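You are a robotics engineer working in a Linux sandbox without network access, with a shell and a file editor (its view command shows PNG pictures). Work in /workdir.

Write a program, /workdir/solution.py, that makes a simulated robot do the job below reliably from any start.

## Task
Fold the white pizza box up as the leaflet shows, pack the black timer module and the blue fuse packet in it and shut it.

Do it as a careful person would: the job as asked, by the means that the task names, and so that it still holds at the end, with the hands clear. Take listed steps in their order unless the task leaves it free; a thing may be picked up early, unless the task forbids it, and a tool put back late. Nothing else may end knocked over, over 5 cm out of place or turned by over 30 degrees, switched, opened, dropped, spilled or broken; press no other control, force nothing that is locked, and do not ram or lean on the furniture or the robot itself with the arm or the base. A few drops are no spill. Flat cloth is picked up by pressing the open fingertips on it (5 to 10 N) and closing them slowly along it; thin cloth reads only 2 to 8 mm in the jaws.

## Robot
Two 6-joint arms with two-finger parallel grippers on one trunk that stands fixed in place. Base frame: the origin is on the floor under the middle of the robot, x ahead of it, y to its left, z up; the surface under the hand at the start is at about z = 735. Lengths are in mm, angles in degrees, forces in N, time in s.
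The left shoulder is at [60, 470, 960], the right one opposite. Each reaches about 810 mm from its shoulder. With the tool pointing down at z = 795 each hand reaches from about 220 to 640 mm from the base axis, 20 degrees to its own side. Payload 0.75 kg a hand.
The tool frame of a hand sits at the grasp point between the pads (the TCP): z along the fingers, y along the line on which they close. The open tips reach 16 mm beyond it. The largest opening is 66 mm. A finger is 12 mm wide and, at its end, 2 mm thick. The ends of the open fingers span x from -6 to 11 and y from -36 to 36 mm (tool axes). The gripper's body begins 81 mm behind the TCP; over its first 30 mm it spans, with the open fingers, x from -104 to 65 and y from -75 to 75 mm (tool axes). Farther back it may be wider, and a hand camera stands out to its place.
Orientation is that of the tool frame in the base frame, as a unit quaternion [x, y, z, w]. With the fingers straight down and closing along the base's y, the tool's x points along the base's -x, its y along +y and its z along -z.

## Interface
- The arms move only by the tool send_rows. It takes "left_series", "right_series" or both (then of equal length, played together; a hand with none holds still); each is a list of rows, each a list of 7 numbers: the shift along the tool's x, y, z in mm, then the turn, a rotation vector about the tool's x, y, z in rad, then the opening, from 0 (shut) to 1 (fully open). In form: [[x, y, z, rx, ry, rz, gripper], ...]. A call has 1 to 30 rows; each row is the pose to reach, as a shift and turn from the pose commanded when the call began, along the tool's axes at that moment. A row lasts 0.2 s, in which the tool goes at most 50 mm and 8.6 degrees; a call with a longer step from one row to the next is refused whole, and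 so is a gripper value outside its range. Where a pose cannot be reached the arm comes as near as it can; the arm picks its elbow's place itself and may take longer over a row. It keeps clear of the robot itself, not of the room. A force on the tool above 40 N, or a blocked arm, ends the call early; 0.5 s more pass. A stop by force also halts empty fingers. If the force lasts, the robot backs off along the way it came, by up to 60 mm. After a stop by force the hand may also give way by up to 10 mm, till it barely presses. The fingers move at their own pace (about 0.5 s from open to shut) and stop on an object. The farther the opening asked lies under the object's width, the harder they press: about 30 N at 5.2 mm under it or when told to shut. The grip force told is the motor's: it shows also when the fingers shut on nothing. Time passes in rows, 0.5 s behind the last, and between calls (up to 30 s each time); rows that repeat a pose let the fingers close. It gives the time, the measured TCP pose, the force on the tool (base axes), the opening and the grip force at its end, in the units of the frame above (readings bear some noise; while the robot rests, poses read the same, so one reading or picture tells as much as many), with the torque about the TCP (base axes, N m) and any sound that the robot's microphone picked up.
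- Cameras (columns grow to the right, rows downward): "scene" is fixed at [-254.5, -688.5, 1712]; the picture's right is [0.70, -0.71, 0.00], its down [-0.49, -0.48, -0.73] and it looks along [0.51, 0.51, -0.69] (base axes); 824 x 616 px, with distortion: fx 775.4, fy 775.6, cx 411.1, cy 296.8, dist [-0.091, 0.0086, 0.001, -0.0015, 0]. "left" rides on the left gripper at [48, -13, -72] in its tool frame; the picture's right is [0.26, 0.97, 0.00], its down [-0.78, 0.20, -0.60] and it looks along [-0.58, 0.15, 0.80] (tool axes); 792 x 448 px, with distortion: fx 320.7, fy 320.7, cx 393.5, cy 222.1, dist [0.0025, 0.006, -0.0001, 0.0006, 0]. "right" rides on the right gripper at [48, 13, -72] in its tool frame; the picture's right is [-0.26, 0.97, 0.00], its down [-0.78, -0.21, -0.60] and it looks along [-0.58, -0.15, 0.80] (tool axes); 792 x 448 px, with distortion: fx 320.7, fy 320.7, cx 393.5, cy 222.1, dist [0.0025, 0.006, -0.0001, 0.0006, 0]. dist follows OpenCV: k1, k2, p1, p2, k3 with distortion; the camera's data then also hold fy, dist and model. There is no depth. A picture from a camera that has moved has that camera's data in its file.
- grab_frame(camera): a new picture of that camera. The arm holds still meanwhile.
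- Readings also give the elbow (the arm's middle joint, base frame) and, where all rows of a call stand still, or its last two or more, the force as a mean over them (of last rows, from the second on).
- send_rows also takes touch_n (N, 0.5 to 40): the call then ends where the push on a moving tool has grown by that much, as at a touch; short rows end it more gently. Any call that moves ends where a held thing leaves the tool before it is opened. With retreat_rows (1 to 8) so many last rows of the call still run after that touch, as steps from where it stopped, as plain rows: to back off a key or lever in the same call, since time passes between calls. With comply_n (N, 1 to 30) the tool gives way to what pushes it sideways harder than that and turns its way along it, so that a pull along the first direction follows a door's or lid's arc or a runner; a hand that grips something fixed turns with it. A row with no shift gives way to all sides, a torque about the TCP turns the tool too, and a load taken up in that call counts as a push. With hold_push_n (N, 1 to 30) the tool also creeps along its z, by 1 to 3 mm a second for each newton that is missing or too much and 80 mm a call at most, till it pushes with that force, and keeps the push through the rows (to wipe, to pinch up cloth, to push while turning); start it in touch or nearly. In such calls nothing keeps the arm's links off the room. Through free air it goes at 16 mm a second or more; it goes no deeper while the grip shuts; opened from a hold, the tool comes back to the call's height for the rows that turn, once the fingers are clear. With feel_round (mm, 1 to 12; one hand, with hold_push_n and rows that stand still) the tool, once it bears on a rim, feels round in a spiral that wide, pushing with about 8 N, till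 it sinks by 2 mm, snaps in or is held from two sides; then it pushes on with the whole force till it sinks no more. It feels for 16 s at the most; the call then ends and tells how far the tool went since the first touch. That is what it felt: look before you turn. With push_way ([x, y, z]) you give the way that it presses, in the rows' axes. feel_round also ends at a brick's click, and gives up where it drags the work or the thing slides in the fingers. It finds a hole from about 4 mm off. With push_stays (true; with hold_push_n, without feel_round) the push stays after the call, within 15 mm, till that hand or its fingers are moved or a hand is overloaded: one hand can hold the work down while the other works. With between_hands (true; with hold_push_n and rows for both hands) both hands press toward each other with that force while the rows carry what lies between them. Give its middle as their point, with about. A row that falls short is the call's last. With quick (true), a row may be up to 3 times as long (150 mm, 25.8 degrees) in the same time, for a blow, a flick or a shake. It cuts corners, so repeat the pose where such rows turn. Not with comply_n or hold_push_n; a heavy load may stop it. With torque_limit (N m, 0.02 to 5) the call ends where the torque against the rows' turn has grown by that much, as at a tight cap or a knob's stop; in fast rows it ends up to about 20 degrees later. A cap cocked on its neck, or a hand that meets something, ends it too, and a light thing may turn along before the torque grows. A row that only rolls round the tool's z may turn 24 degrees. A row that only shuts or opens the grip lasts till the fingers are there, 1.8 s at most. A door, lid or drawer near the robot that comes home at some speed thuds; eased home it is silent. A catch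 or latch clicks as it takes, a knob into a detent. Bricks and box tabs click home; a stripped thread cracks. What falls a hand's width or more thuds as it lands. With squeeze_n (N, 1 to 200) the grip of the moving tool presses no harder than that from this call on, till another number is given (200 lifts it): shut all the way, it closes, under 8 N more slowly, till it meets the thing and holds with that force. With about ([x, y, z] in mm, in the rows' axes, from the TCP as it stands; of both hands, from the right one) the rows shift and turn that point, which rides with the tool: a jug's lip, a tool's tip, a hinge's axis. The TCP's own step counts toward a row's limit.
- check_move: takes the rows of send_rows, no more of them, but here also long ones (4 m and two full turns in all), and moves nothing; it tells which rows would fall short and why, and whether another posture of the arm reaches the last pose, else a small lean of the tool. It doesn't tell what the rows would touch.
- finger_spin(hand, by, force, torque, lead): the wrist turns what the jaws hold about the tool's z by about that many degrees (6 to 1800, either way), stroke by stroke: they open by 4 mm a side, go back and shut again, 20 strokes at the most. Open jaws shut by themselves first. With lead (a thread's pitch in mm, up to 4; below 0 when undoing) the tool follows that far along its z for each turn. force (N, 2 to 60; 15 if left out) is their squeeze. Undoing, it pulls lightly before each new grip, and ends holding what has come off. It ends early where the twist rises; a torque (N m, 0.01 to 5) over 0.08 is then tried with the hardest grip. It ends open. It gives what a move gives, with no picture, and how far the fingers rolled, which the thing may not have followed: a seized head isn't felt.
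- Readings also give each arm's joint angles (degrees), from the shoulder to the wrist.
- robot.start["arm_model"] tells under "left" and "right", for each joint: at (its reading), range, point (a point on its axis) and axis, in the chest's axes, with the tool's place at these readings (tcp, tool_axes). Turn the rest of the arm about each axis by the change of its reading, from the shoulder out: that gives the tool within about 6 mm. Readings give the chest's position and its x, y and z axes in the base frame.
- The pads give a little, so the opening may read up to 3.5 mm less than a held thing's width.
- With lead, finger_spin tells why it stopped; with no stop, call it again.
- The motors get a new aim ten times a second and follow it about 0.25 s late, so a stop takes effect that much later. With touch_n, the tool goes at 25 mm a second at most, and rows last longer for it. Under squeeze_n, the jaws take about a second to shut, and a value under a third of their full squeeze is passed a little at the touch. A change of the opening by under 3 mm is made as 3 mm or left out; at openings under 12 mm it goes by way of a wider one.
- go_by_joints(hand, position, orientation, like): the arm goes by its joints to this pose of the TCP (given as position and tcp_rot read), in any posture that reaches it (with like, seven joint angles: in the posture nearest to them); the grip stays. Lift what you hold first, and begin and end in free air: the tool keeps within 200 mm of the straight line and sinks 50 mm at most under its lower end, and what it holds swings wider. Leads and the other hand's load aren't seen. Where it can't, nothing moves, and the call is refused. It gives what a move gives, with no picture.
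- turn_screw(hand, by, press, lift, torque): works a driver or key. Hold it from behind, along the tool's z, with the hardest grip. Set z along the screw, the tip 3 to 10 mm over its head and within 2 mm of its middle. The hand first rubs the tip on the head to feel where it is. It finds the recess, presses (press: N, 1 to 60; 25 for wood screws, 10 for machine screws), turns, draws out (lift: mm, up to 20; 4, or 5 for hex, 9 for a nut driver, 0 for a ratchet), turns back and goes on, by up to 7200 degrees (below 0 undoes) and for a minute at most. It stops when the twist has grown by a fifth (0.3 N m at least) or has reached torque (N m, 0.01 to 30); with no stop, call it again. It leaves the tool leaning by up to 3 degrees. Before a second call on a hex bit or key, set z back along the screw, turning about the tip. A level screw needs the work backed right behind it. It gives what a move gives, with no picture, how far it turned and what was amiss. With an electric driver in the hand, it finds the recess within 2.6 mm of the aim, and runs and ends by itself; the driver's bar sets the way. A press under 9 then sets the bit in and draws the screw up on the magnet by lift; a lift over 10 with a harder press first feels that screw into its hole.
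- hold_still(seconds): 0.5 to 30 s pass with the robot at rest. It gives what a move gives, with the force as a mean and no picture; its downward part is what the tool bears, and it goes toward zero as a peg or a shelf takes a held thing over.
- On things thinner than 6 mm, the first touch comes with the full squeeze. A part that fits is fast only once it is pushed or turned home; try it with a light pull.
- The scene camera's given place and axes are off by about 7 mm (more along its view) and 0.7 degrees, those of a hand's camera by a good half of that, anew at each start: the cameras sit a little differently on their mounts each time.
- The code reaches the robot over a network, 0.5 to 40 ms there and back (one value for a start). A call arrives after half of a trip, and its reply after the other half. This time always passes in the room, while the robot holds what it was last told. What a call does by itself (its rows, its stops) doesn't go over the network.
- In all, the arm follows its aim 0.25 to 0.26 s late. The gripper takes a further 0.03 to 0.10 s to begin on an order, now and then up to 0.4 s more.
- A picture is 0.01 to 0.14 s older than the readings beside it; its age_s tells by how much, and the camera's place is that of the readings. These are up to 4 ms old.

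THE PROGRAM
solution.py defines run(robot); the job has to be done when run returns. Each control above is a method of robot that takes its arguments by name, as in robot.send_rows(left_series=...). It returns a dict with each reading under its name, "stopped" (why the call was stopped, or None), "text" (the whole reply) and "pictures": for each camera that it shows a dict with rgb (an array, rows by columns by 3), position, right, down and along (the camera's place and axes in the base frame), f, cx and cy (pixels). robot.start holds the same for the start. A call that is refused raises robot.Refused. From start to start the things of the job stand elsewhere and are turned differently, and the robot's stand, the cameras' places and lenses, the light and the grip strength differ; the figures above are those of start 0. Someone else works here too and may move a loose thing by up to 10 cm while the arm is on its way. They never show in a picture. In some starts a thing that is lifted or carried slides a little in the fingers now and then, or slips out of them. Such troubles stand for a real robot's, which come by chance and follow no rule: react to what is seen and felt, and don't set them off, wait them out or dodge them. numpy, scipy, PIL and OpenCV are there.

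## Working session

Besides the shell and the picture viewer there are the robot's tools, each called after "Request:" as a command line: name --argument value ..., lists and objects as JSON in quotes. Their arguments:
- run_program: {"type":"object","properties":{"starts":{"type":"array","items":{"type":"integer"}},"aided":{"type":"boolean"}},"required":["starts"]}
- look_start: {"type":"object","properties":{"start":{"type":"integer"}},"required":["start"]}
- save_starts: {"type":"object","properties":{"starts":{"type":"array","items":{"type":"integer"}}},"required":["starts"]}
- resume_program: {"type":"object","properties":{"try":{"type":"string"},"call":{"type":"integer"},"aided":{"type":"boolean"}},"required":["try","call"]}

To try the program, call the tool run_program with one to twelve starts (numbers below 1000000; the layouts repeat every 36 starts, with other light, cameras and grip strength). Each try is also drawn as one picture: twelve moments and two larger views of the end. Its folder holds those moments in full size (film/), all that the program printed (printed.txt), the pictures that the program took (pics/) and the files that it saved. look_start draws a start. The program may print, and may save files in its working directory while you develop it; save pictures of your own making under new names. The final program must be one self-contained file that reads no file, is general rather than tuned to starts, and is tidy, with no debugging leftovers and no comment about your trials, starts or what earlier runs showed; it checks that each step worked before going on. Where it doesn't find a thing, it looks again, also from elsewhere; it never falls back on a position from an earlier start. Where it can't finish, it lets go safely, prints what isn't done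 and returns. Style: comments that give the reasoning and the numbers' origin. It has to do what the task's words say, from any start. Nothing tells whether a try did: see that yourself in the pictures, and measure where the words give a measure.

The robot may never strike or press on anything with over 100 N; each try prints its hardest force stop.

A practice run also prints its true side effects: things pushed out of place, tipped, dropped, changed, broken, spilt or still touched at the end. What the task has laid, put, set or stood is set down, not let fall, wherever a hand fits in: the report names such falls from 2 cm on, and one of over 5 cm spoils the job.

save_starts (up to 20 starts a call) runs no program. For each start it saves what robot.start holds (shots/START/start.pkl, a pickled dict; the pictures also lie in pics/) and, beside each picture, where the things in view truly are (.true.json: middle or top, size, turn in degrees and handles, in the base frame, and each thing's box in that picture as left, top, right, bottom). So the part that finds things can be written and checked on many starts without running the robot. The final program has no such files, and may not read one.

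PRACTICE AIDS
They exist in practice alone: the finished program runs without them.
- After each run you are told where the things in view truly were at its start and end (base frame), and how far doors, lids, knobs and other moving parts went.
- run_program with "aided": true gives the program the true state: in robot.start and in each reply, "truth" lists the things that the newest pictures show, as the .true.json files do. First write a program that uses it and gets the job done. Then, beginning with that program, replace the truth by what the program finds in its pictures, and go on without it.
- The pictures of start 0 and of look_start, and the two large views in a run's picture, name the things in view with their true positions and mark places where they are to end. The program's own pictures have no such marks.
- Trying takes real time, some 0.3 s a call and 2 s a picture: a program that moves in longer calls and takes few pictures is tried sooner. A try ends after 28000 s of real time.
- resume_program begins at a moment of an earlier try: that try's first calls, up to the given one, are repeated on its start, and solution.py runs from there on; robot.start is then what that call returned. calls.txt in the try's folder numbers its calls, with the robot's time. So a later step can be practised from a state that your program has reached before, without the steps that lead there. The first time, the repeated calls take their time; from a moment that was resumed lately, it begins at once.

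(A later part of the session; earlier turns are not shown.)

```bash
cd /workdir && ls src runs && cat src/a_base.py
```

```text
runs:
002_start1
004_start0
005_start0
006_start0
007_start0
008_start0
008_start33
009_start33
010_start33
011_start33
012_start33
013_start33
014_start33
015_start33
016_start33
017_start33
018_start33
019_start33

src:
a_base.py
b_box.py
d_ops.py
z_debug.py
import numpy as np, cv2
from scipy.spatial.transform import Rotation as Rot
from scipy.optimize import least_squares
from scipy.ndimage import map_coordinates
from scipy.spatial.distance import cdist

X, Y, Z = np.eye(3)
TABLE = 735.0
def unit(v):
    v = np.asarray(v, float); return v / np.linalg.norm(v)
def rmat(v):
    v = np.asarray(v, float); a = np.sqrt(v @ v)
    if a < 1e-9: return np.eye(3)
    x, y, z = v / a; K = np.array([[0, -z, y], [z, 0, -x], [-y, x, 0]])
    return np.eye(3) + np.sin(a) * K + (1 - np.cos(a)) * K @ K
def rvec(R): return Rot.from_matrix(R).as_rotvec()
def turn(axis, deg): return rmat(unit(axis) * np.radians(deg))
def sind(a): return np.sin(np.radians(a))
def cosd(a): return np.cos(np.radians(a))
def frame(z, y):
    z = unit(z); y = np.asarray(y, float); y = unit(y - z * (y @ z)); return np.column_stack([np.cross(y, z), y, z])
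def leaning(way, tilt, y):
    return frame(-Z * cosd(tilt) + unit(np.asarray(way) * [1, 1, 0]) * sind(tilt), y)
DOWN = frame(-Z, Y)

SHOULDER = {'left': np.array([60., 470, 960]), 'right': np.array([60., -470, 960])}
SIGN = {'left': -1, 'right': 1}
UPPER, KINK = np.hypot(59.5, 300), np.degrees(np.arctan2(59.5, 300))
def Rz(a):
    c, s = cosd(a), sind(a); return np.array([[c, -s, 0], [s, c, 0], [0, 0, 1]])
def Ry(a):
    c, s = cosd(a), sind(a); return np.array([[c, 0, s], [0, 1, 0], [-s, 0, c]])
def chain(hand, q):
    s = SIGN[hand]; S = SHOULDER[hand]
    R0 = Rz(s * q[0]); R1 = R0 @ Ry(q[1]); e = S + R1 @ [59.5, 0, 300]
    R2 = R1 @ Ry(q[2]); w = e + 300 * R2[:, 2]
    R3 = R2 @ Rz(s * q[3]); R = R3 @ Ry(q[4]) @ Rz(s * q[5])
    axes = np.array([s * Z, R0[:, 1], R0[:, 1], s * R2[:, 2], R3[:, 1], s * R[:, 2]])
    return w + 200 * R[:, 2], R, axes, np.array([S, S, e, w, w, w])
def solve(hand, p, R, like=None):
    s = SIGN[hand]; d = p - 200 * R[:, 2] - SHOULDER[hand]; reach = np.linalg.norm(d)
    L = np.clip(reach, 50, UPPER + 299.5)
    waist = np.degrees(np.arctan2(d[1], d[0]))
    shoulder = np.degrees(np.arctan2(np.hypot(d[0], d[1]), d[2]) - np.arccos((UPPER**2 + L * L - 300**2) / (2 * UPPER * L))) - KINK
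    elbow = 180 - np.degrees(np.arccos((UPPER**2 + 300**2 - L * L) / (2 * UPPER * 300))) + KINK
    M = (Rz(waist) @ Ry(shoulder + elbow)).T @ R
    a, b, c = np.degrees([np.arctan2(M[1, 2], M[0, 2]), np.arccos(np.clip(M[2, 2], -1, 1)), np.arctan2(M[2, 1], -M[2, 0])])
    q = np.array([s * waist, shoulder, elbow, s * a, b, s * c])
    if like is not None:
        both = [q, q * [1, 1, 1, 1, -1, 1] + [0, 0, 0, 180, 0, 180]]
        both = [like + (v - like + 180) % 360 - 180 for v in both]
        q = min(both, key=lambda v: np.abs(v - like).sum())
    return q, reach

MOUNT = {'left': (np.array([48.15, -12.8, -72.4]), rmat([-.544, -.419, 1.2635])),
         'right': (np.array([48.2, 12.83, -73.5]), rmat([-.448, -.5835, 1.7605]))}
GIVE = np.array([.8, .25, .3, 1., .8, 3.])
def finger(side, width=66.): return np.array([3.25, side * width / 2, 15.9])
TIP = finger(0)

class Arm:
    def __init__(self, bot, hand):
        self.bot, self.hand = bot, hand
        self.cal = np.zeros(17)
        self.cp, self.cR = self.read_pose()
        self.grip = self.width / 66
        self.way = np.zeros(6); self.trim = np.zeros(6)
        self.goal = self.pose(); self.load = np.zeros(3); self.last = None
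    def read_pose(self):
        r = self.bot.reply
        return np.array(r[self.hand + '_position'], float), Rot.from_quat(r[self.hand + '_tcp_rot']).as_matrix()
    @property
    def q(self): return np.delete(np.array(self.bot.reply[self.hand + '_joint angles'], float), 2)
    @property
    def width(self): return self.bot.reply[self.hand + '_grip_width']
    @property
    def force(self): return np.array(self.bot.reply[self.hand + '_ft_force'], float)
    def pose(self, q=None, cal=None):
        cal = self.cal if cal is None else cal
        p, R = chain(self.hand, (self.q if q is None else q) + cal[:6])[:2]
        B = rmat(np.radians([cal[15], cal[16], 0])); S = SHOULDER[self.hand]
        return S + B @ (p - S) + cal[12:15], B @ R
    def camera(self, q=None, cal=None):
        cal = self.cal if cal is None else cal
        p, R = self.pose(q, cal); m, M = MOUNT[self.hand]
        return p + R @ (m + cal[6:9]), R @ rmat(np.radians(cal[9:12])) @ M
    def point(self, off=TIP):
        p, R = self.pose(); return p + R @ off
    def joints_for(self, p, R, like=None):
        B = rmat(np.radians([self.cal[15], self.cal[16], 0])); S = SHOULDER[self.hand]
        q, reach = solve(self.hand, S + B.T @ (p - self.cal[12:15] - S), B.T @ R, None if like is None else like + self.cal[:6])
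        return q - self.cal[:6], reach
    def aim(self, q, load, at):
        p, R, axes, pts = chain(self.hand, q)
        lever = lambda x: np.cross(axes, (x - pts) / 1000)
        ge, gw = -lever(pts[2])[:, 2], -lever(pts[3])[:, 2]
        gt = -lever(pts[3] + 100 * R[:, 2] - 25 * R[:, 0])[:, 2]
        sag = np.array([0, 3.24 * ge[1] + 1.8 * (gw[1] - ge[1]) + 2 * (gt[1] - gw[1]), 2.05 * gw[2] + 1.0 * (gt[2] - gw[2]), 6.2 * gt[3], 3.3 * gt[4], 0])
        stick = np.array([.25, .18 + 1.15 * abs(gt[1]), .5, .16, .18, .33])
        return q - sag + GIVE * (lever(p + R @ at) @ load), stick
    def rows(self, path):
        rows = []; q = self.q
        if self.last is None: self.last = self.aim(q, np.zeros(3), TIP)[0]
        for p, R, grip, load, at in path:
            q, reach = self.joints_for(p, R, q)
            aim, stick = self.aim(q, load, at)
            self.way = np.clip(self.way + (aim - self.last) / 0.08, -1, 1); self.last = aim
            cp, cR = chain(self.hand, aim + stick * self.way + self.trim)[:2]
            rows.append([*map(float, self.cR.T @ (cp - self.cp)), *map(float, rvec(self.cR.T @ cR)), float(np.clip(grip, 0, 1))])
        self.cp, self.cR, self.grip, self.goal, self.load = cp, cR, grip, (p, R), load
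        return rows
    def path(self): return Path(self)
    def spheres(self, pose=None, width=None):
        p, R = pose or self.goal
        return hand_spheres(self.hand, p, R, self.grip * 66 if width is None else width)
    def fit(self, p, R, like=None):
        """Joints for a pose, and how many mm or degrees it stays inside reach and joint limits."""
        q, reach = self.joints_for(p, R, like)
        return q, min(REACH - reach, *(q - LIMITS[0]), *(LIMITS[1] - q))
    def resync(self):
        p, R = self.pose(); self.trim[:] = 0; self.way[:] = 0; self.goal = p, R; self.load = np.zeros(3)
        self.last = self.aim(self.q, self.load, TIP)[0]
        self.cp, self.cR = chain(self.hand, self.last)[:2]
        self.bot.take(self.bot.robot.go_by_joints(hand=self.hand, position=self.cp.tolist(), orientation=Rot.from_matrix(self.cR).as_quat().tolist(), like=np.insert(self.q, 2, 0).tolist()))
    def settle(self, at=TIP, tol=1.0, tries=3):
        for _ in range(tries):
            p, R = self.goal
            if np.linalg.norm(self.point(at) - p - R @ at) < tol: break
            e = self.joints_for(p, R, self.q)[0] - self.q
            off = np.abs(e) > 0.09
            self.trim += np.where(off & (np.sign(e) * self.way > 0.9), np.clip(e, -.5, .5), 0)
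            self.way = np.where(off, np.sign(e), self.way)
            self.bot.play({self: [(p, R, self.grip, self.load, at)]})

REACH = 588.
LIMITS = np.array([[-170, -100, 6, -170, -100, -170], [170, 68, 174, 170, 120, 170]])
def hand_spheres(hand, p, R, width):
    S = [(x, y, -93, 20) for x in (-17, 17) for y in (-58, -29, 0, 29, 58)]
    S += [(-82, 0, -120, 30), (-45, 0, -130, 22), (50, 13 * SIGN[hand], -77, 17), (0, 0, -130, 30), (0, 0, -168, 32)]
    S += [(x, s * (width / 2 + y), z, r) for s in (-1, 1) for x, y, z, r in ((0, 17, -55, 24), (0, 11, -30, 16), (2, 6, -10, 10))]
    S = np.array(S, float); S[:, :3] = p + S[:, :3] @ R.T
    wrist, elbow = chain(hand, solve(hand, p, R)[0])[3][[3, 2]]
    return np.vstack([S, [[*(wrist + (elbow - wrist) * t), 40] for t in (0, .2, .4, .6)]])
def gap(A, B):
    if not len(A) or not len(B): return 99.
    return (cdist(A[:, :3], B[:, :3]) - A[:, 3:] - B[:, 3]).min()
def room_gap(S):
    plate = np.hypot(np.maximum(S[:, 0] - 180, 0), np.maximum(S[:, 2] - 838, 0))
    return (np.minimum(plate, S[:, 2] - TABLE + 10) - S[:, 3]).min()
def low_corner(R):
    c = np.array([[x, y, 15.9] for x in (-1.76, 8.25) for y in (-1.5, 1.5)])
    h = c @ R[2]; return c[h < h.min() + .2].mean(0)

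class Path(list):
    def __init__(self, arm):
        self.arm = arm; self.end = (*arm.goal, arm.grip, arm.load, TIP)
    def add(self, point, R=None, at=None, grip=None, load=(0, 0, 0)):
        p0, R0, g0, l0, a0 = self.end
        R = R0 if R is None else R; at = a0 if at is None else at
        self.end = (point - R @ at, R, g0 if grip is None else grip, np.asarray(load, float), at)
        self.append(self.end); return self
    def to(self, point=None, R=None, at=None, grip=None, load=(0, 0, 0), step=25., n=None):
        p0, R0, g0, l0, a0 = self.end; at = a0 if at is None else at
        a = p0 + R0 @ at; b = a if point is None else np.asarray(point, float); R = R0 if R is None else R
        w = rvec(R0.T @ R); far = max(np.linalg.norm(b - a), np.linalg.norm(b - R @ at - p0))
        n = n or max(1, int(np.ceil(max(far / step, np.degrees(np.linalg.norm(w)) / 5.5))))
        for t in np.arange(1, n + 1) / n:
            self.add(a + (b - a) * t, R0 @ rmat(w * t), at, grip, l0 + (np.asarray(load) - l0) * t)
        return self
    def by(self, d, **k):
        p, R, _, _, at = self.end; at = k.get('at', at); return self.to(p + R @ at + d, **k)
    def wait(self, n):
        self.extend([self.end] * n); return self
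    def over(self, point, R, at=TIP, grip=None, high=75.):
        """Up, across and down again; the wrist turns as it would between the two postures."""
        arm = self.arm; arm.trim[:] = 0
        p0, R0 = self.end[:2]; a = p0 + R0 @ TIP; b = point - R @ at + R @ TIP
        a[2] = max(a[2], TABLE + high); b[2] = max(b[2], TABLE + high)
        self.to(a, at=TIP)
        q0 = arm.joints_for(a - R0 @ TIP, R0, arm.q)[0]; q1 = arm.joints_for(b - R @ TIP, R)[0]
        roll = (q1[5] - q0[5]) + (q1[3] - q0[3]) * cosd((q0[4] + q1[4]) / 2) - (q1[0] - q0[0])
        lean = rmat(np.cross(R0[:, 2], R[:, 2]) / max(np.sinc(np.arccos(np.clip(R0[:, 2] @ R[:, 2], -1, 1)) / np.pi), 1e-6))
        twist = np.degrees(rvec((lean @ R0).T @ R)[2]); twist += 360 * round((SIGN[arm.hand] * roll - twist) / 360)
        w = rvec(lean); n = int(max(1, np.ceil(max(np.linalg.norm(b - a) / 30, np.hypot(np.degrees(np.linalg.norm(w)), twist) / 6.5))))
        for t in np.arange(1, n + 1) / n: self.add(a + (b - a) * t, rmat(w * t) @ R0 @ Rz(twist * t), TIP, grip)
        return self.to(point, R, at)
    def play(self, *others, **opt): return self.arm.bot.play({p.arm: p for p in (self, *others) if len(p)}, **opt)

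class Bot:
    def __init__(self, robot):
        self.robot = robot; self.reply = dict(robot.start); self.sounds = []
        self.left, self.right = Arm(self, 'left'), Arm(self, 'right')
    def other(self, arm): return self.right if arm is self.left else self.left
    def take(self, reply):
        self.reply.update(reply); return reply
    def play(self, paths, **opt):
        n = max(map(len, paths.values()))
        paths = {a: list(p) + [p[-1]] * (n - len(p)) for a, p in paths.items()}
        for i in range(0, n, 30):
            r = self.take(self.robot.send_rows(**{a.hand + '_series': a.rows(p[i:i + 30]) for a, p in paths.items()}, **opt))
            if r['stopped']:
                for a in paths:
                    a.cp, a.cR = a.read_pose(); a.goal = a.pose(); a.load = np.zeros(3); a.last = None; a.way[:] = 0
                break
        return r
    def hold(self, seconds): self.take(self.robot.hold_still(seconds=seconds))
    def grab(self, name): return self.robot.grab_frame(camera=name)['pictures'][name]
```

```bash
cd /workdir && cat src/b_box.py src/d_ops.py src/z_debug.py exp.py mk.sh lg.sh
```

```text
def both_halves(points): return points + [(-u, v) for u, v in points[::-1]]
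# name: (parent, point on the crease, direction from the crease to the free edge, outline)
PANELS = {
    'base': (None, (0, 0), (0, 0), both_halves([(91.5, -61.5), (91.5, 61.5)])),
    'front': ('base', (0, -61.5), (0, -1), both_halves([(92.8, -104.5), (92.8, -61.5)])),
    'top': ('front', (0, -104.5), (0, -1), both_halves([(88.9, -111.3), (88.9, -104.5)])),
    'inner': ('top', (0, -111.3), (0, -1), both_halves([(33, -152.3), (34, -155.3), (67, -155.3), (68, -152.3), (85.4, -152.3), (88.5, -111.3)])),
    'back': ('base', (0, 61.5), (0, 1), both_halves([(91.45, 61.5), (91.45, 104.7)])),
    'lid': ('back', (0, 104.7), (0, 1), both_halves([(87.9, 104.7), (87.9, 217.7)])),
    'flap': ('lid', (0, 217.7), (0, 1), both_halves([(82.3, 217.7), (70.8, 252.2)]))}
for s, tag in ((-1, '-'), (1, '+')):
    for name, parent, crease, way, outline in (
            ('side', 'base', (91.5, 0), (1, 0), [(91.5, -58.4), (134.3, -58.4), (134.3, 58.4), (91.5, 58.4)]),
            ('front ear', 'side' + tag, (113.3, -58.2), (0, -1), [(94.5, -114.1), (122.3, -114.1), (132.2, -94), (132.2, -58.2), (94.5, -58.2)]),
            ('back ear', 'side' + tag, (113.3, 58.2), (0, 1), [(94.5, 58.2), (132.3, 58.2), (132.3, 88.5), (122.5, 108.4), (94.5, 108.4)]),
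            ('wing', 'lid', (86.9, 173), (1, 0), [(86.9, 110.3), (94, 111.5), (100.6, 116.2), (109.3, 126.3), (116.3, 137.9), (121.9, 149.5), (121.9, 197.3), (86.9, 211.2)])):
        PANELS[name + tag] = (parent, (s * crease[0], crease[1]), (s * way[0], way[1]), [(s * u, v) for u, v in outline][::s])
CARD = 3.0

class Box:
    def __init__(self, x, y, yaw, angles=None):
        self.place = np.array([x, y, yaw], float); self.angle = dict.fromkeys(PANELS, 0.); self.angle.update(angles or {})
    def copy(self, place=None, **angles): return Box(*(self.place if place is None else place), {**self.angle, **angles})
    @property
    def U(self): return Rz(self.place[2])[:, 0]
    @property
    def V(self): return Rz(self.place[2])[:, 1]
    def at(self, u, v, h=0.): return np.array([*self.place[:2], TABLE]) + Rz(self.place[2]) @ [u, v, h]
    def local(self, p): return (p - self.at(0, 0)) @ Rz(self.place[2])
    def frames(self):
        F = {'base': (Rz(self.place[2]), self.at(0, 0, CARD / 2))}
        for name, (parent, crease, way, _) in PANELS.items():
            if parent:
                R, t = F[parent]; c = np.array([*crease, 0.])
                Q = R @ rmat(np.array([way[1], -way[0], 0.]) * np.radians(self.angle[name]))
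                F[name] = Q, t + R @ c - Q @ c
        return F
    def crease(self, name):
        """Middle of a crease, the way its panel points when unfolded, and the panel's depth."""
        parent, crease, way, outline = PANELS[name]; R, t = self.frames()[parent]
        return t + R @ [*crease, 0], R @ [*way, 0], ((np.array(outline) - crease) @ way).max()
    def standing(self, skip=()):
        """Small spheres that cover whatever stands up from the table."""
        P = np.vstack([t + GRID[n] @ R.T for n, (R, t) in self.frames().items() if n not in skip])
        P = P[P[:, 2] > TABLE + 8]; return np.column_stack([P, np.full(len(P), 3.)])
def panel_grid(outline):
    o = np.array(outline, 'f4'); lo, hi = o.min(0), o.max(0)
    g = [(u, v, 0) for u in np.linspace(lo[0], hi[0], int((hi - lo)[0] / 12) + 2) for v in np.linspace(lo[1], hi[1], int((hi - lo)[1] / 12) + 2)
         if cv2.pointPolygonTest(o, (u, v), True) > -1]
    return np.array(g)
GRID = {n: panel_grid(p[3]) for n, p in PANELS.items()}

class Job:
    def __init__(self, robot):
        self.bot = Bot(robot); self.L, self.R = self.bot.left, self.bot.right
        self.box = None; self.edge = 250.

    def outward(self, arm, point): return unit((point - SHOULDER[arm.hand]) * [1, 1, 0])

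    def pressing_pose(self, arm, points, avoid, cards, tilts=(20, 30, 40), fan=(-90, -60, -30, 0, 30, 60, 90)):
        """The way to lean the shut hand on these points that best keeps clear of the rest."""
        best = (-1e9, None, None); out = self.outward(arm, points[0])
        for tilt in tilts:
            for az in fan:
                way = Rz(az) @ out
                for roll in (0, -45, 45, -90, 90):
                    R = leaning(way, tilt, np.cross(Z, way)) @ Rz(roll); at = low_corner(R); clear = 30.
                    for point, others, card in zip(points, avoid, cards):
                        p = point - R @ at; q, margin = arm.fit(p, R); S = arm.spheres((p, R), 0)
                        clear = min(clear, margin + 15, abs(q[4]) + 10, room_gap(S) + 10, gap(S, others), gap(S, card) + 10)
                    score = clear - abs(az) / 20 - abs(roll) / 30 - abs(tilt - 25) / 8
                    if score > best[0]: best = score, R, clear
        return best[1], best[2]

    def press(self, arm, point, R, force):
        at = low_corner(R)
        return arm.path().over(point + Z * 10, R, at, grip=0).to(point, load=-Z * force, n=4)

    def park(self, arm):
        s = -SIGN[arm.hand]; p = np.array([330., 330 * s, TABLE + 130]); out = self.outward(arm, p)
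        return arm.path().over(p, leaning(out, 5, np.cross(Z, out)))

    GRABS = [('lid', 0, 165), ('lid', -60, 185), ('lid', 60, 185), ('back', -65, 83), ('back', 65, 83), ('side-', -113, 0), ('side+', 113, 0),
             ('front', 0, -85), ('front', -65, -85), ('front', 65, -85), ('base', 0, -15), ('base', -40, 0), ('base', 40, 0)]
    def slide(self, goal, tol=8.):
        goal = np.array(goal, float)
        for _ in range(8):
            box = self.see(); move = goal - box.place; move[2] = (move[2] + 180) % 360 - 180
            if np.hypot(*move[:2]) < tol and abs(move[2]) < tol / 2: return
            best = None
            for part in (1, .7, .45, .25):
                boxes = [box.copy(box.place + move * part * t) for t in (0, .5, 1)]
                tracks = [np.array([b.at(u, v, CARD) for b in boxes]) for n, u, v in self.GRABS if abs(box.angle[n]) < 25]
                tracks = [t for t in tracks if t[:, 0].min() > self.edge + 15]
                ok = {a: [t for t in tracks if np.linalg.norm((t - SHOULDER[a.hand])[:, :2], axis=1).max() < 670] for a in (self.L, self.R)}
                pairs = [(min(np.linalg.norm(a[0] - b[0]), 260) + (a - b)[:, 1].min(), a, b) for a in ok[self.L] for b in ok[self.R] if (a - b)[:, 1].min() > 110]
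                if pairs: best = max(pairs, key=lambda p: p[0]); break
            cards = [b.standing() for b in boxes]; none = [np.zeros((0, 4))] * 3
            RL, cl = self.pressing_pose(self.L, best[1], none, cards, fan=(-30, 0, 30))
            RR, cr = self.pressing_pose(self.R, best[2], [self.L.spheres((p - RL @ TIP, RL), 0) for p in best[1]], cards, fan=(-30, 0, 30))
            print('slide', move, part, box.local(best[1][0]), box.local(best[2][0]), round(cl), round(cr))
            N = 9
            self.press(self.L, best[1][0], RL, N).play(self.press(self.R, best[2][0], RR, N))
            n = int(max(np.linalg.norm(t[2] - t[0]) for t in best[1:]) / 8) + 2; paths = []
            for arm, R, track in ((self.L, RL, best[1]), (self.R, RR, best[2])):
                spot = box.local(track[0]); path = arm.path(); last = track[0]
                for t in np.arange(1, n + 1) / n:
                    p = box.copy(box.place + move * part * t).at(*spot); d = p - last; last = p
                    path.add(p, R, low_corner(R), load=-Z * N + d / max(np.linalg.norm(d), 2) * N * .35)
                paths.append(path.to(load=-Z * N, n=1).to(n=2).by(Z * 40))
            paths[0].play(paths[1])

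    def fold_flat(self, name, arm, spot, dwell=2., push=12., stiff=1.):
        holder = self.bot.other(arm); box = self.box
        H, d, depth = box.crease(name)
        def pose(a, sign):
            r, n = d * cosd(a) + Z * sind(a), Z * cosd(a) - d * sind(a)
            tilt = np.interp(a, [90, 172], [6, 28]); R = leaning(-d, tilt, sign * d)
            under = np.interp(a, [0, 25, 70], [0, 2, 11])
            tip = H + r * depth - n * CARD / 2 + R[:, 2] * under if a < 85 else H + r * (depth - 11) - n * CARD / 2
            along = np.interp(a, [0, 25, 60], [push, push, 0]); across = stiff * np.interp(a, [0, 12, 40, 172], [0, 2.5, 4, 6])
            return tip, R, finger(sign), 1., n * across - r * along
        def swept(sign): return np.vstack([arm.spheres((t - R @ f, R), 66) for t, R, f, _, _ in (pose(a, sign) for a in (0, 60, 90, 130, 172))])
        options = []
        for sign in (1, -1):
            S = swept(sign); t, R, f, _, _ = pose(0, sign); q, margin = arm.fit(t - R @ f, R)
            RH, clear = self.pressing_pose(holder, [box.at(*spot, CARD)], [S], [np.vstack([box.standing(), box.copy(**{name: 90}).standing()])])
            options.append((min(clear, margin + 15, room_gap(S) + 10) - abs(q[5]) / 20, sign, RH, (round(clear), round(margin), round(room_gap(S)))))
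        _, sign, RH, info = max(options, key=lambda o: o[0]); print('fold', name, [o[3] for o in options], sign, arm.hand)
        N = 15
        self.press(holder, box.at(*spot, CARD), RH, N).play(arm.path().over(H + d * (depth + 6) + Z * 45, *pose(0, sign)[1:4]))
        box = self.see(arm); H, d, depth = box.crease(name)
        def run(path):
            back = holder.path()
            for row in path: back.add(holder.goal[0] + RH @ low_corner(RH), RH, low_corner(RH), load=-Z * N - .8 * row[3] * [1, 1, 0])
            path.play(back)
        def log(s): b = self.see(arm); print(' ', s, box.local(arm.point(finger(sign))), arm.force, angles())
        tip, R, f, _, load = pose(0, sign)
        arm.path().to(tip + d * 5 + Z * 10, R, f).play(); arm.settle(f)
        def touch(path): return path.to(tip + d * 3, at=f, load=-Z * 1.5, n=3).to(tip, load=load - Z * .7, n=4)
        path = touch(arm.path())
        for a in (2, 4, 6, 8, 10, 11): path.add(*pose(a, sign))
        run(path.wait(8)); log('first')
        run(arm.path().to(pose(11, sign)[0] + d * 4, at=f, n=3)); log('let go')
        path = touch(arm.path())
        for a in (2, 4, 7, 10, 14, 18, 24): path.add(*pose(a, sign))
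        run(path); log('24')
        if self.box.angle[name] < 12: raise Exception('slipped')
        for stage in ((30, 37, 45, 53, 61), (70, 80, 90), (100, 110, 120, 130, 140, 150)):
            path = arm.path()
            for a in stage: path.add(*pose(a, sign))
            run(path); log(f'{a} {box.local(pose(a, sign)[0])}')
        path = arm.path().add(*pose(160, sign)).add(*pose(170, sign)).to(load=-Z * 12, n=2).wait(int(dwell * 5))
        run(path); log('flat')
        path = arm.path().to(at=f, n=1)
        for a in range(160, 60, -12): path.add(*pose(a, sign)[:4])
        run(path.by(Z * 45)); log('free')
        holder.path().to(n=2).by(Z * 70).play()

# ---------------- practice-only helpers
import builtins,traceback,pickle
np.set_printoptions(precision=1,suppress=True,linewidth=200)
_LOG=[];_REC=[];_N=[0];TRUTH={}
def print(*a): _LOG.append(' '.join(str(x) for x in a))
class _Spy:
    def __init__(s,r): s._r=r;s.start=r.start;s.Refused=r.Refused;_tr(r.start)
    def __getattr__(s,k):
        f=getattr(s._r,k)
        def g(**kw):
            _N[0]+=1
            r=f(**kw);_tr(r)
            if r.get('stopped'): print('  [stopped]',_N[0],r['stopped'][:140])
            for a,b in r.items():
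                if 'reach' in a or 'sound' in a or not a.startswith(('left','right','time','chest','taken','stopped','text','pictures','truth')): print('  [key]',_N[0],a[:12],str(b)[:130])
            for l in r['text'].split('\n'):
                if not l.startswith(('left','right','time','chest','taken')): print('  [txt]',_N[0],l[:140])
            _REC.append((k,kw,{a:b for a,b in r.items() if a not in('pictures','text')}))
            return r
        return g
def _tr(r):
    for e in r.get('truth') or []: TRUTH[e['name'].replace('white pizza box ','')]=dict(e,n=_N[0])
TN={'white pizza box':('base',0,0),'front wall':('front',0,-83.2),'wall top':('top',0,-108.2),'inner wall':('inner',0,-132.5),'back wall':('back',0,83.3),'lid':('lid',0,161.3),'lid flap':('flap',0,234.9)}
for w,s,t in(('left',-1,'-'),('right',1,'+')):
    TN.update({w+' side':('side'+t,s*113.2,0),w+' front ear':('front ear'+t,s*113,-85.3),w+' back ear':('back ear'+t,s*113,82.6),w+' lid wing':('wing'+t,s*102.7,164)})
def true_box():
    last=max(e['n'] for e in TRUTH.values());b=TRUTH['white pizza box']
    box=Box(*b['centre'][:2],b['yaw'],{TN[n][0]:e['now'] for n,e in TRUTH.items() if n in TN and 'now' in e})
    use=[n for n,e in TRUTH.items() if n in TN and e['n']>=last-1]
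    def res(x):
        F=box.copy(x).frames();return np.concatenate([(F[TN[n][0]][1]+F[TN[n][0]][0]@[*TN[n][1:],0]-TRUTH[n]['centre'])[:2] for n in use]+[(x-box.place)*.05])
    return box.copy(least_squares(res,box.place,loss='soft_l1').x)
def angles():
    b=true_box();last=max(e['n'] for e in TRUTH.values());old={TN[n][0] for n,e in TRUTH.items() if n in TN and e['n']<last-1}
    t=TRUTH['white pizza box'].get('tilt')
    return f'#{_N[0]} '+' '.join(f"{''.join(w[0] for w in n.split()) if ' ' in n else n[:2]}{n[-1] if n[-1] in '+-' else ''}={a:.0f}"+('?' if n in old else '') for n,a in b.angle.items() if abs(a)>=1.5)+f" |{b.place}"+(f' t{t}' if t else '')
def true_see(self,arm=None):
    if arm: self.bot.grab(arm.hand)
    self.bot.grab('scene');self.box=true_box();return self.box
def cheat(robot,start=33):
    Job.see=true_see;J=Job(robot)
    for A in(J.L,J.R): A.cal=np.array(CAL[start,A.hand],float);A.goal=A.pose()
    return J
CAL={(0,'left'):[.75,.43,.09,-3.41,-2.07,-1.69,1.72,1.34,1.22,-.41,-.13,0,-6.16,-5.49,.46,.24,-.51],
(0,'right'):[-.27,.38,-.32,.93,-.07,-2.65,-1.58,.98,5.45,-.34,-.14,-.06,-1.47,-1.4,-.59,.3,-.12],
(33,'left'):[.27,-.13,-.98,-.87,-.12,-1.26,4.52,-2.97,-6.78,.03,.05,.04,-4.97,-.72,-1.88,.14,.47],
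(33,'right'):[-.57,.04,.04,2.0,.5,-2.28,3.1,.1,-8.47,.21,.54,-.03,2.38,-2.51,-.05,.39,.08]}
def run(robot):
    try: main(_Spy(robot))
    except Exception: print(traceback.format_exc());builtins.print(traceback.format_exc()[-500:])
    open('log.txt','w').write('\n'.join(_LOG)+'\n');pickle.dump(_REC,open('rec.pkl','wb'))
def main(robot):
    J=cheat(robot);J.edge=245
    J.slide((400,80,30));print(angles())
    J.fold_flat('side+',J.L,(0,0))
    J.fold_flat('side-',J.R,(0,0))
    J.park(J.L).play(J.park(J.R));J.see();print(angles())
#!/bin/bash
cd /workdir; cat src/[a-y]_*.py src/z_debug.py ${1:-exp.py} > solution.py; python3 -m py_compile solution.py
#!/bin/bash
cd /workdir; N=$(ls runs | tail -1 | cut -d_ -f1); for d in runs/${N}_*; do echo "== $d"; cut -c1-${1:-170} $d/log.txt; done
```

```bash
cd /workdir && ./mk.sh && python3 dry.py 400 | grep -v '\[key\]\|\[txt\]' | head -40
```

```text
Traceback (most recent call last):
  File "<string>", line 416, in run
  File "<string>", line 422, in main
  File "<string>", line 356, in fold_flat
Exception: slipped

slide [-0.7 40.9 33.4] 1 [ 60. 185.   3.] [  0. -85.   3.] 29 30
slide [-0.7 40.9 33.4] 1 [ 60. 185.   3.] [  0. -85.   3.] 29 30
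slide [-0.7 40.9 33.4] 1 [ 60. 185.   3.] [  0. -85.   3.] 29 30
slide [-0.7 40.9 33.4] 1 [ 60. 185.   3.] [  0. -85.   3.] 29 30
slide [-0.7 40.9 33.4] 1 [ 60. 185.   3.] [  0. -85.   3.] 29 30
slide [-0.7 40.9 33.4] 1 [ 60. 185.   3.] [  0. -85.   3.] 29 30
slide [-0.7 40.9 33.4] 1 [ 60. 185.   3.] [  0. -85.   3.] 29 30
slide [-0.7 40.9 33.4] 1 [ 60. 185.   3.] [  0. -85.   3.] 29 30
#24  |[400.7  39.1  -3.4]
fold side+ [(4, -56, 25), (3, -52, 25)] -1 left
!! limit 25 left 605 [ 42.   69.3  15.9   2.9  97.  125. ]
!! limit 25 left 605 [ 41.9  69.6  15.9   4.6  98.5 131. ]
!! limit 25 left 605 [ 41.9  70.7  15.9   4.5  97.1 130.6]
!! limit 25 left 605 [ 41.9  71.8  15.9   4.5  96.  130.3]
!! limit 25 left 605 [ 41.9  71.8  15.9   4.5  96.  130.3]
!! limit 25 left 605 [ 41.9  71.8  15.9   4.5  96.  130.3]
!! limit 25 left 605 [ 41.9  71.8  15.9   4.5  96.  130.3]
!! limit 25 left 605 [ 41.9  71.8  15.9   4.5  96.  130.3]
!! limit 25 left 605 [ 41.9  71.8  15.9   4.5  96.  130.3]
!! limit 28 left 605 [ 42.   73.4  15.9   4.5  94.4 130.1]
!! limit 28 left 605 [ 42.1  75.   15.9   4.5  92.7 130. ]
!! limit 29 left 605 [ 42.5  75.6  16.8   4.5  93.1 130.7]
!! limit 30 left 605 [ 42.   75.7  16.8   4.5  92.8 130.1]
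!! limit 31 left 605 [ 42.5  75.7  16.8   4.5  93.1 130.7]
!! limit 32 left 605 [ 42.5  76.1  16.8   4.5  92.5 130.7]
!! limit 32 left 605 [ 42.5  76.5  16.9   4.5  92.2 130.7]
!! limit 32 left 605 [ 42.6  76.8  16.9   4.5  91.9 130.8]
!! limit 32 left 605 [ 43.5  76.9  17.1   5.   92.7 130.8]
!! limit 32 left 605 [ 44.5  77.   17.2   5.4  93.1 130.8]
!! limit 32 left 605 [ 45.5  77.1  17.3   5.8  93.5 130.8]
!! limit 32 left 605 [ 46.4  77.2  17.5   6.2  93.9 130.9]
!! limit 32 left 605 [ 46.4  75.3  17.    6.2  94.  130.9]
!! limit 32 left 605 [ 46.4  75.2  17.    6.2  94.1 130.9]
!! limit 32 left 605 [ 46.5  75.1  17.    6.2  94.2 130.9]
```

Request:
run_program --starts '[33]' --aided true

```text
start 33: the program ran to its end; ended at 34 s after 23 calls; force stops 0; side effects: none; picture: runs/020_start33/film.png
truly, at the start (base frame, mm): white pizza box middle [401.0, 39.0, 736.0], turned -3.0 degrees; black timer module middle [427.0, -329.0, 752.0], turned -172.0 degrees; white pizza box inside top [401.0, 41.0, 738.0], turned -3.0 degrees; blue fuse packet middle [416.0, -250.0, 752.0], turned -172.0 degrees; white pizza box left side middle [288.0, 46.0, 736.0], turned to 0.0 degrees (shut 90.0, open 0.0); white pizza box left back ear middle [293.0, 128.0, 736.0], turned to 0.0 degrees (shut 90.0, open 0.0); white pizza box back wall middle [405.0, 122.0, 736.0], turned to -0.0 degrees (shut 90.0, open 0.0); white pizza box front wall middle [396.0, -44.0, 736.0], turned to -0.0 degrees (shut 90.0, open 0.0); white pizza box left front ear middle [283.0, -39.0, 736.0], turned to -0.0 degrees (shut 90.0, open 0.0); white pizza box wall top middle [394.0, -69.0, 736.0], turned to -0.0 degrees (shut 90.0, open 0.0); white pizza box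 inner wall middle [393.0, -93.0, 736.0], turned to 0.0 degrees (shut 90.0, open 0.0); white pizza box left lid wing middle [308.0, 209.0, 736.0], turned to 0.0 degrees (shut 90.0, open 0.0); white pizza box lid middle [410.0, 200.0, 736.0], turned to -0.0 degrees (shut 90.0, open 0.0); white pizza box right side middle [514.0, 32.0, 736.0], turned to 0.0 degrees (shut 90.0, open 0.0); small goods board middle [421.0, -284.0, 739.0], turned -172.0 degrees; white pizza box right back ear middle [518.0, 115.0, 736.0], turned to 0.0 degrees (shut 90.0, open 0.0)
truly, at the end (base frame, mm): white pizza box middle [369.0, 58.0, 737.0], turned 24.0 degrees; black timer module middle [427.0, -329.0, 752.0], turned -172.0 degrees; white pizza box inside top [368.0, 60.0, 738.0], turned 24.0 degrees; white pizza box right side middle [473.0, 103.0, 737.0], turned to 0.6 degrees (shut 90.0, open 0.0); white pizza box front wall middle [402.0, -18.0, 737.0], turned to 0.0 degrees (shut 90.0, open 0.0); white pizza box right front ear middle [507.0, 25.0, 737.0], turned to -0.0 degrees (shut 90.0, open 0.0); white pizza box right back ear middle [439.0, 179.0, 737.0], turned to 0.0 degrees (shut 90.0, open 0.0); white pizza box wall top middle [412.0, -41.0, 737.0], turned to 0.0 degrees (shut 90.0, open 0.0); white pizza box inner wall middle [422.0, -64.0, 737.0], turned to -0.0 degrees (shut 90.0, open 0.0); white pizza box back wall middle [336.0, 134.0, 737.0], turned to -0.0 degrees (shut 90.0, open 0.0); white pizza box right lid wing middle [398.0, 249.0, 737.0], turned to 0.0 degrees (shut 90.0, open 0.0); white pizza box left side middle [265.0, 13.0, 737.0], turned to 0.0 degrees (shut 90.0, open 0.0); white pizza box left front ear middle [299.0, -65.0, 737.0], turned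 to 0.0 degrees (shut 90.0, open 0.0); white pizza box lid middle [304.0, 206.0, 737.0], turned to 0.0 degrees (shut 90.0, open 0.0); white pizza box left back ear middle [232.0, 89.0, 737.0], turned to 0.0 degrees (shut 90.0, open 0.0); white pizza box left lid wing middle [209.0, 167.0, 737.0], turned to 0.0 degrees (shut 90.0, open 0.0)
truly, parts that move: white pizza box left side turns from 90 (shut) to 0 (open) degrees: 0 at the start, 0 to 0 on the way, 0 at the end; white pizza box left back ear turns from 90 (shut) to 0 (open) degrees: 0 at the start, 0 to 0 on the way, 0 at the end; white pizza box back wall turns from 90 (shut) to 0 (open) degrees: -0 at the start, -0 to -0 on the way, -0 at the end; white pizza box front wall turns from 90 (shut) to 0 (open) degrees: -0 at the start, -0 to -0 on the way, 0 at the end; white pizza box left front ear turns from 90 (shut) to 0 (open) degrees: -0 at the start, -0 to -0 on the way, 0 at the end; white pizza box wall top turns from 90 (shut) to 0 (open) degrees: -0 at the start, -0 to 0.1 on the way, 0 at the end; white pizza box inner wall turns from 90 (shut) to 0 (open) degrees: 0 at the start, 0 to 0 on the way, -0 at the end; white pizza box left lid wing turns from 90 (shut) to 0 (open) degrees: 0 at the start, 0 to 0 on the way, 0 at the end
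Traceback (most recent call last):
  File "solution.py", line 416, in run
    try: main(_Spy(robot))
         ~~~~^^^^^^^^^^^^^
  File "solution.py", line 422, in main
    J.fold_flat('side+',J.L,(0,0))
    ~~~~~~~~~~~^^^^^^^^^^^^^^^^^^^
  File "solution.py", line 356, in fold_flat
    if self.box.angle[name] < 12: raise Exception('slipped')
                                  ^^^^^^^^^^^^^^^^^^^^^^^^^^
Exception: slipped
```

```bash
cd /workdir && ./lg.sh
```

```text
== runs/020_start33
slide [-0.7 40.9 33.4] 1 [ 60. 185.   3.] [  0. -85.   3.] 29 30
slide [-1.2  4.1 12. ] 1 [ 60. 185.   3.] [-65. -85.   3.] 28 30
#7  |[404.   78.1  26.5]
fold side+ [(4, 8, 25), (3, 10, 25)] 1 left
  first [96.4 -8.6 -0.1] [ 8.6 -1.7 -3.9] #17  |[371.4  56.9  23.2]
  let go [141.5   1.3   6.9] [-4.2  3.3  0.9] #20  |[371.1  56.9  23.2]
  24 [93.9 -8.   3.9] [10.2 -3.5 -3.8] #23  |[368.9  58.   23.5]
Traceback (most recent call last):
  File "solution.py", line 416, in run
    try: main(_Spy(robot))
         ~~~~^^^^^^^^^^^^^
  File "solution.py", line 422, in main
    J.fold_flat('side+',J.L,(0,0))
    ~~~~~~~~~~~^^^^^^^^^^^^^^^^^^^
  File "solution.py", line 356, in fold_flat
    if self.box.angle[name] < 12: raise Exception('slipped')
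                                  ^^^^^^^^^^^^^^^^^^^^^^^^^^
Exception: slipped
```

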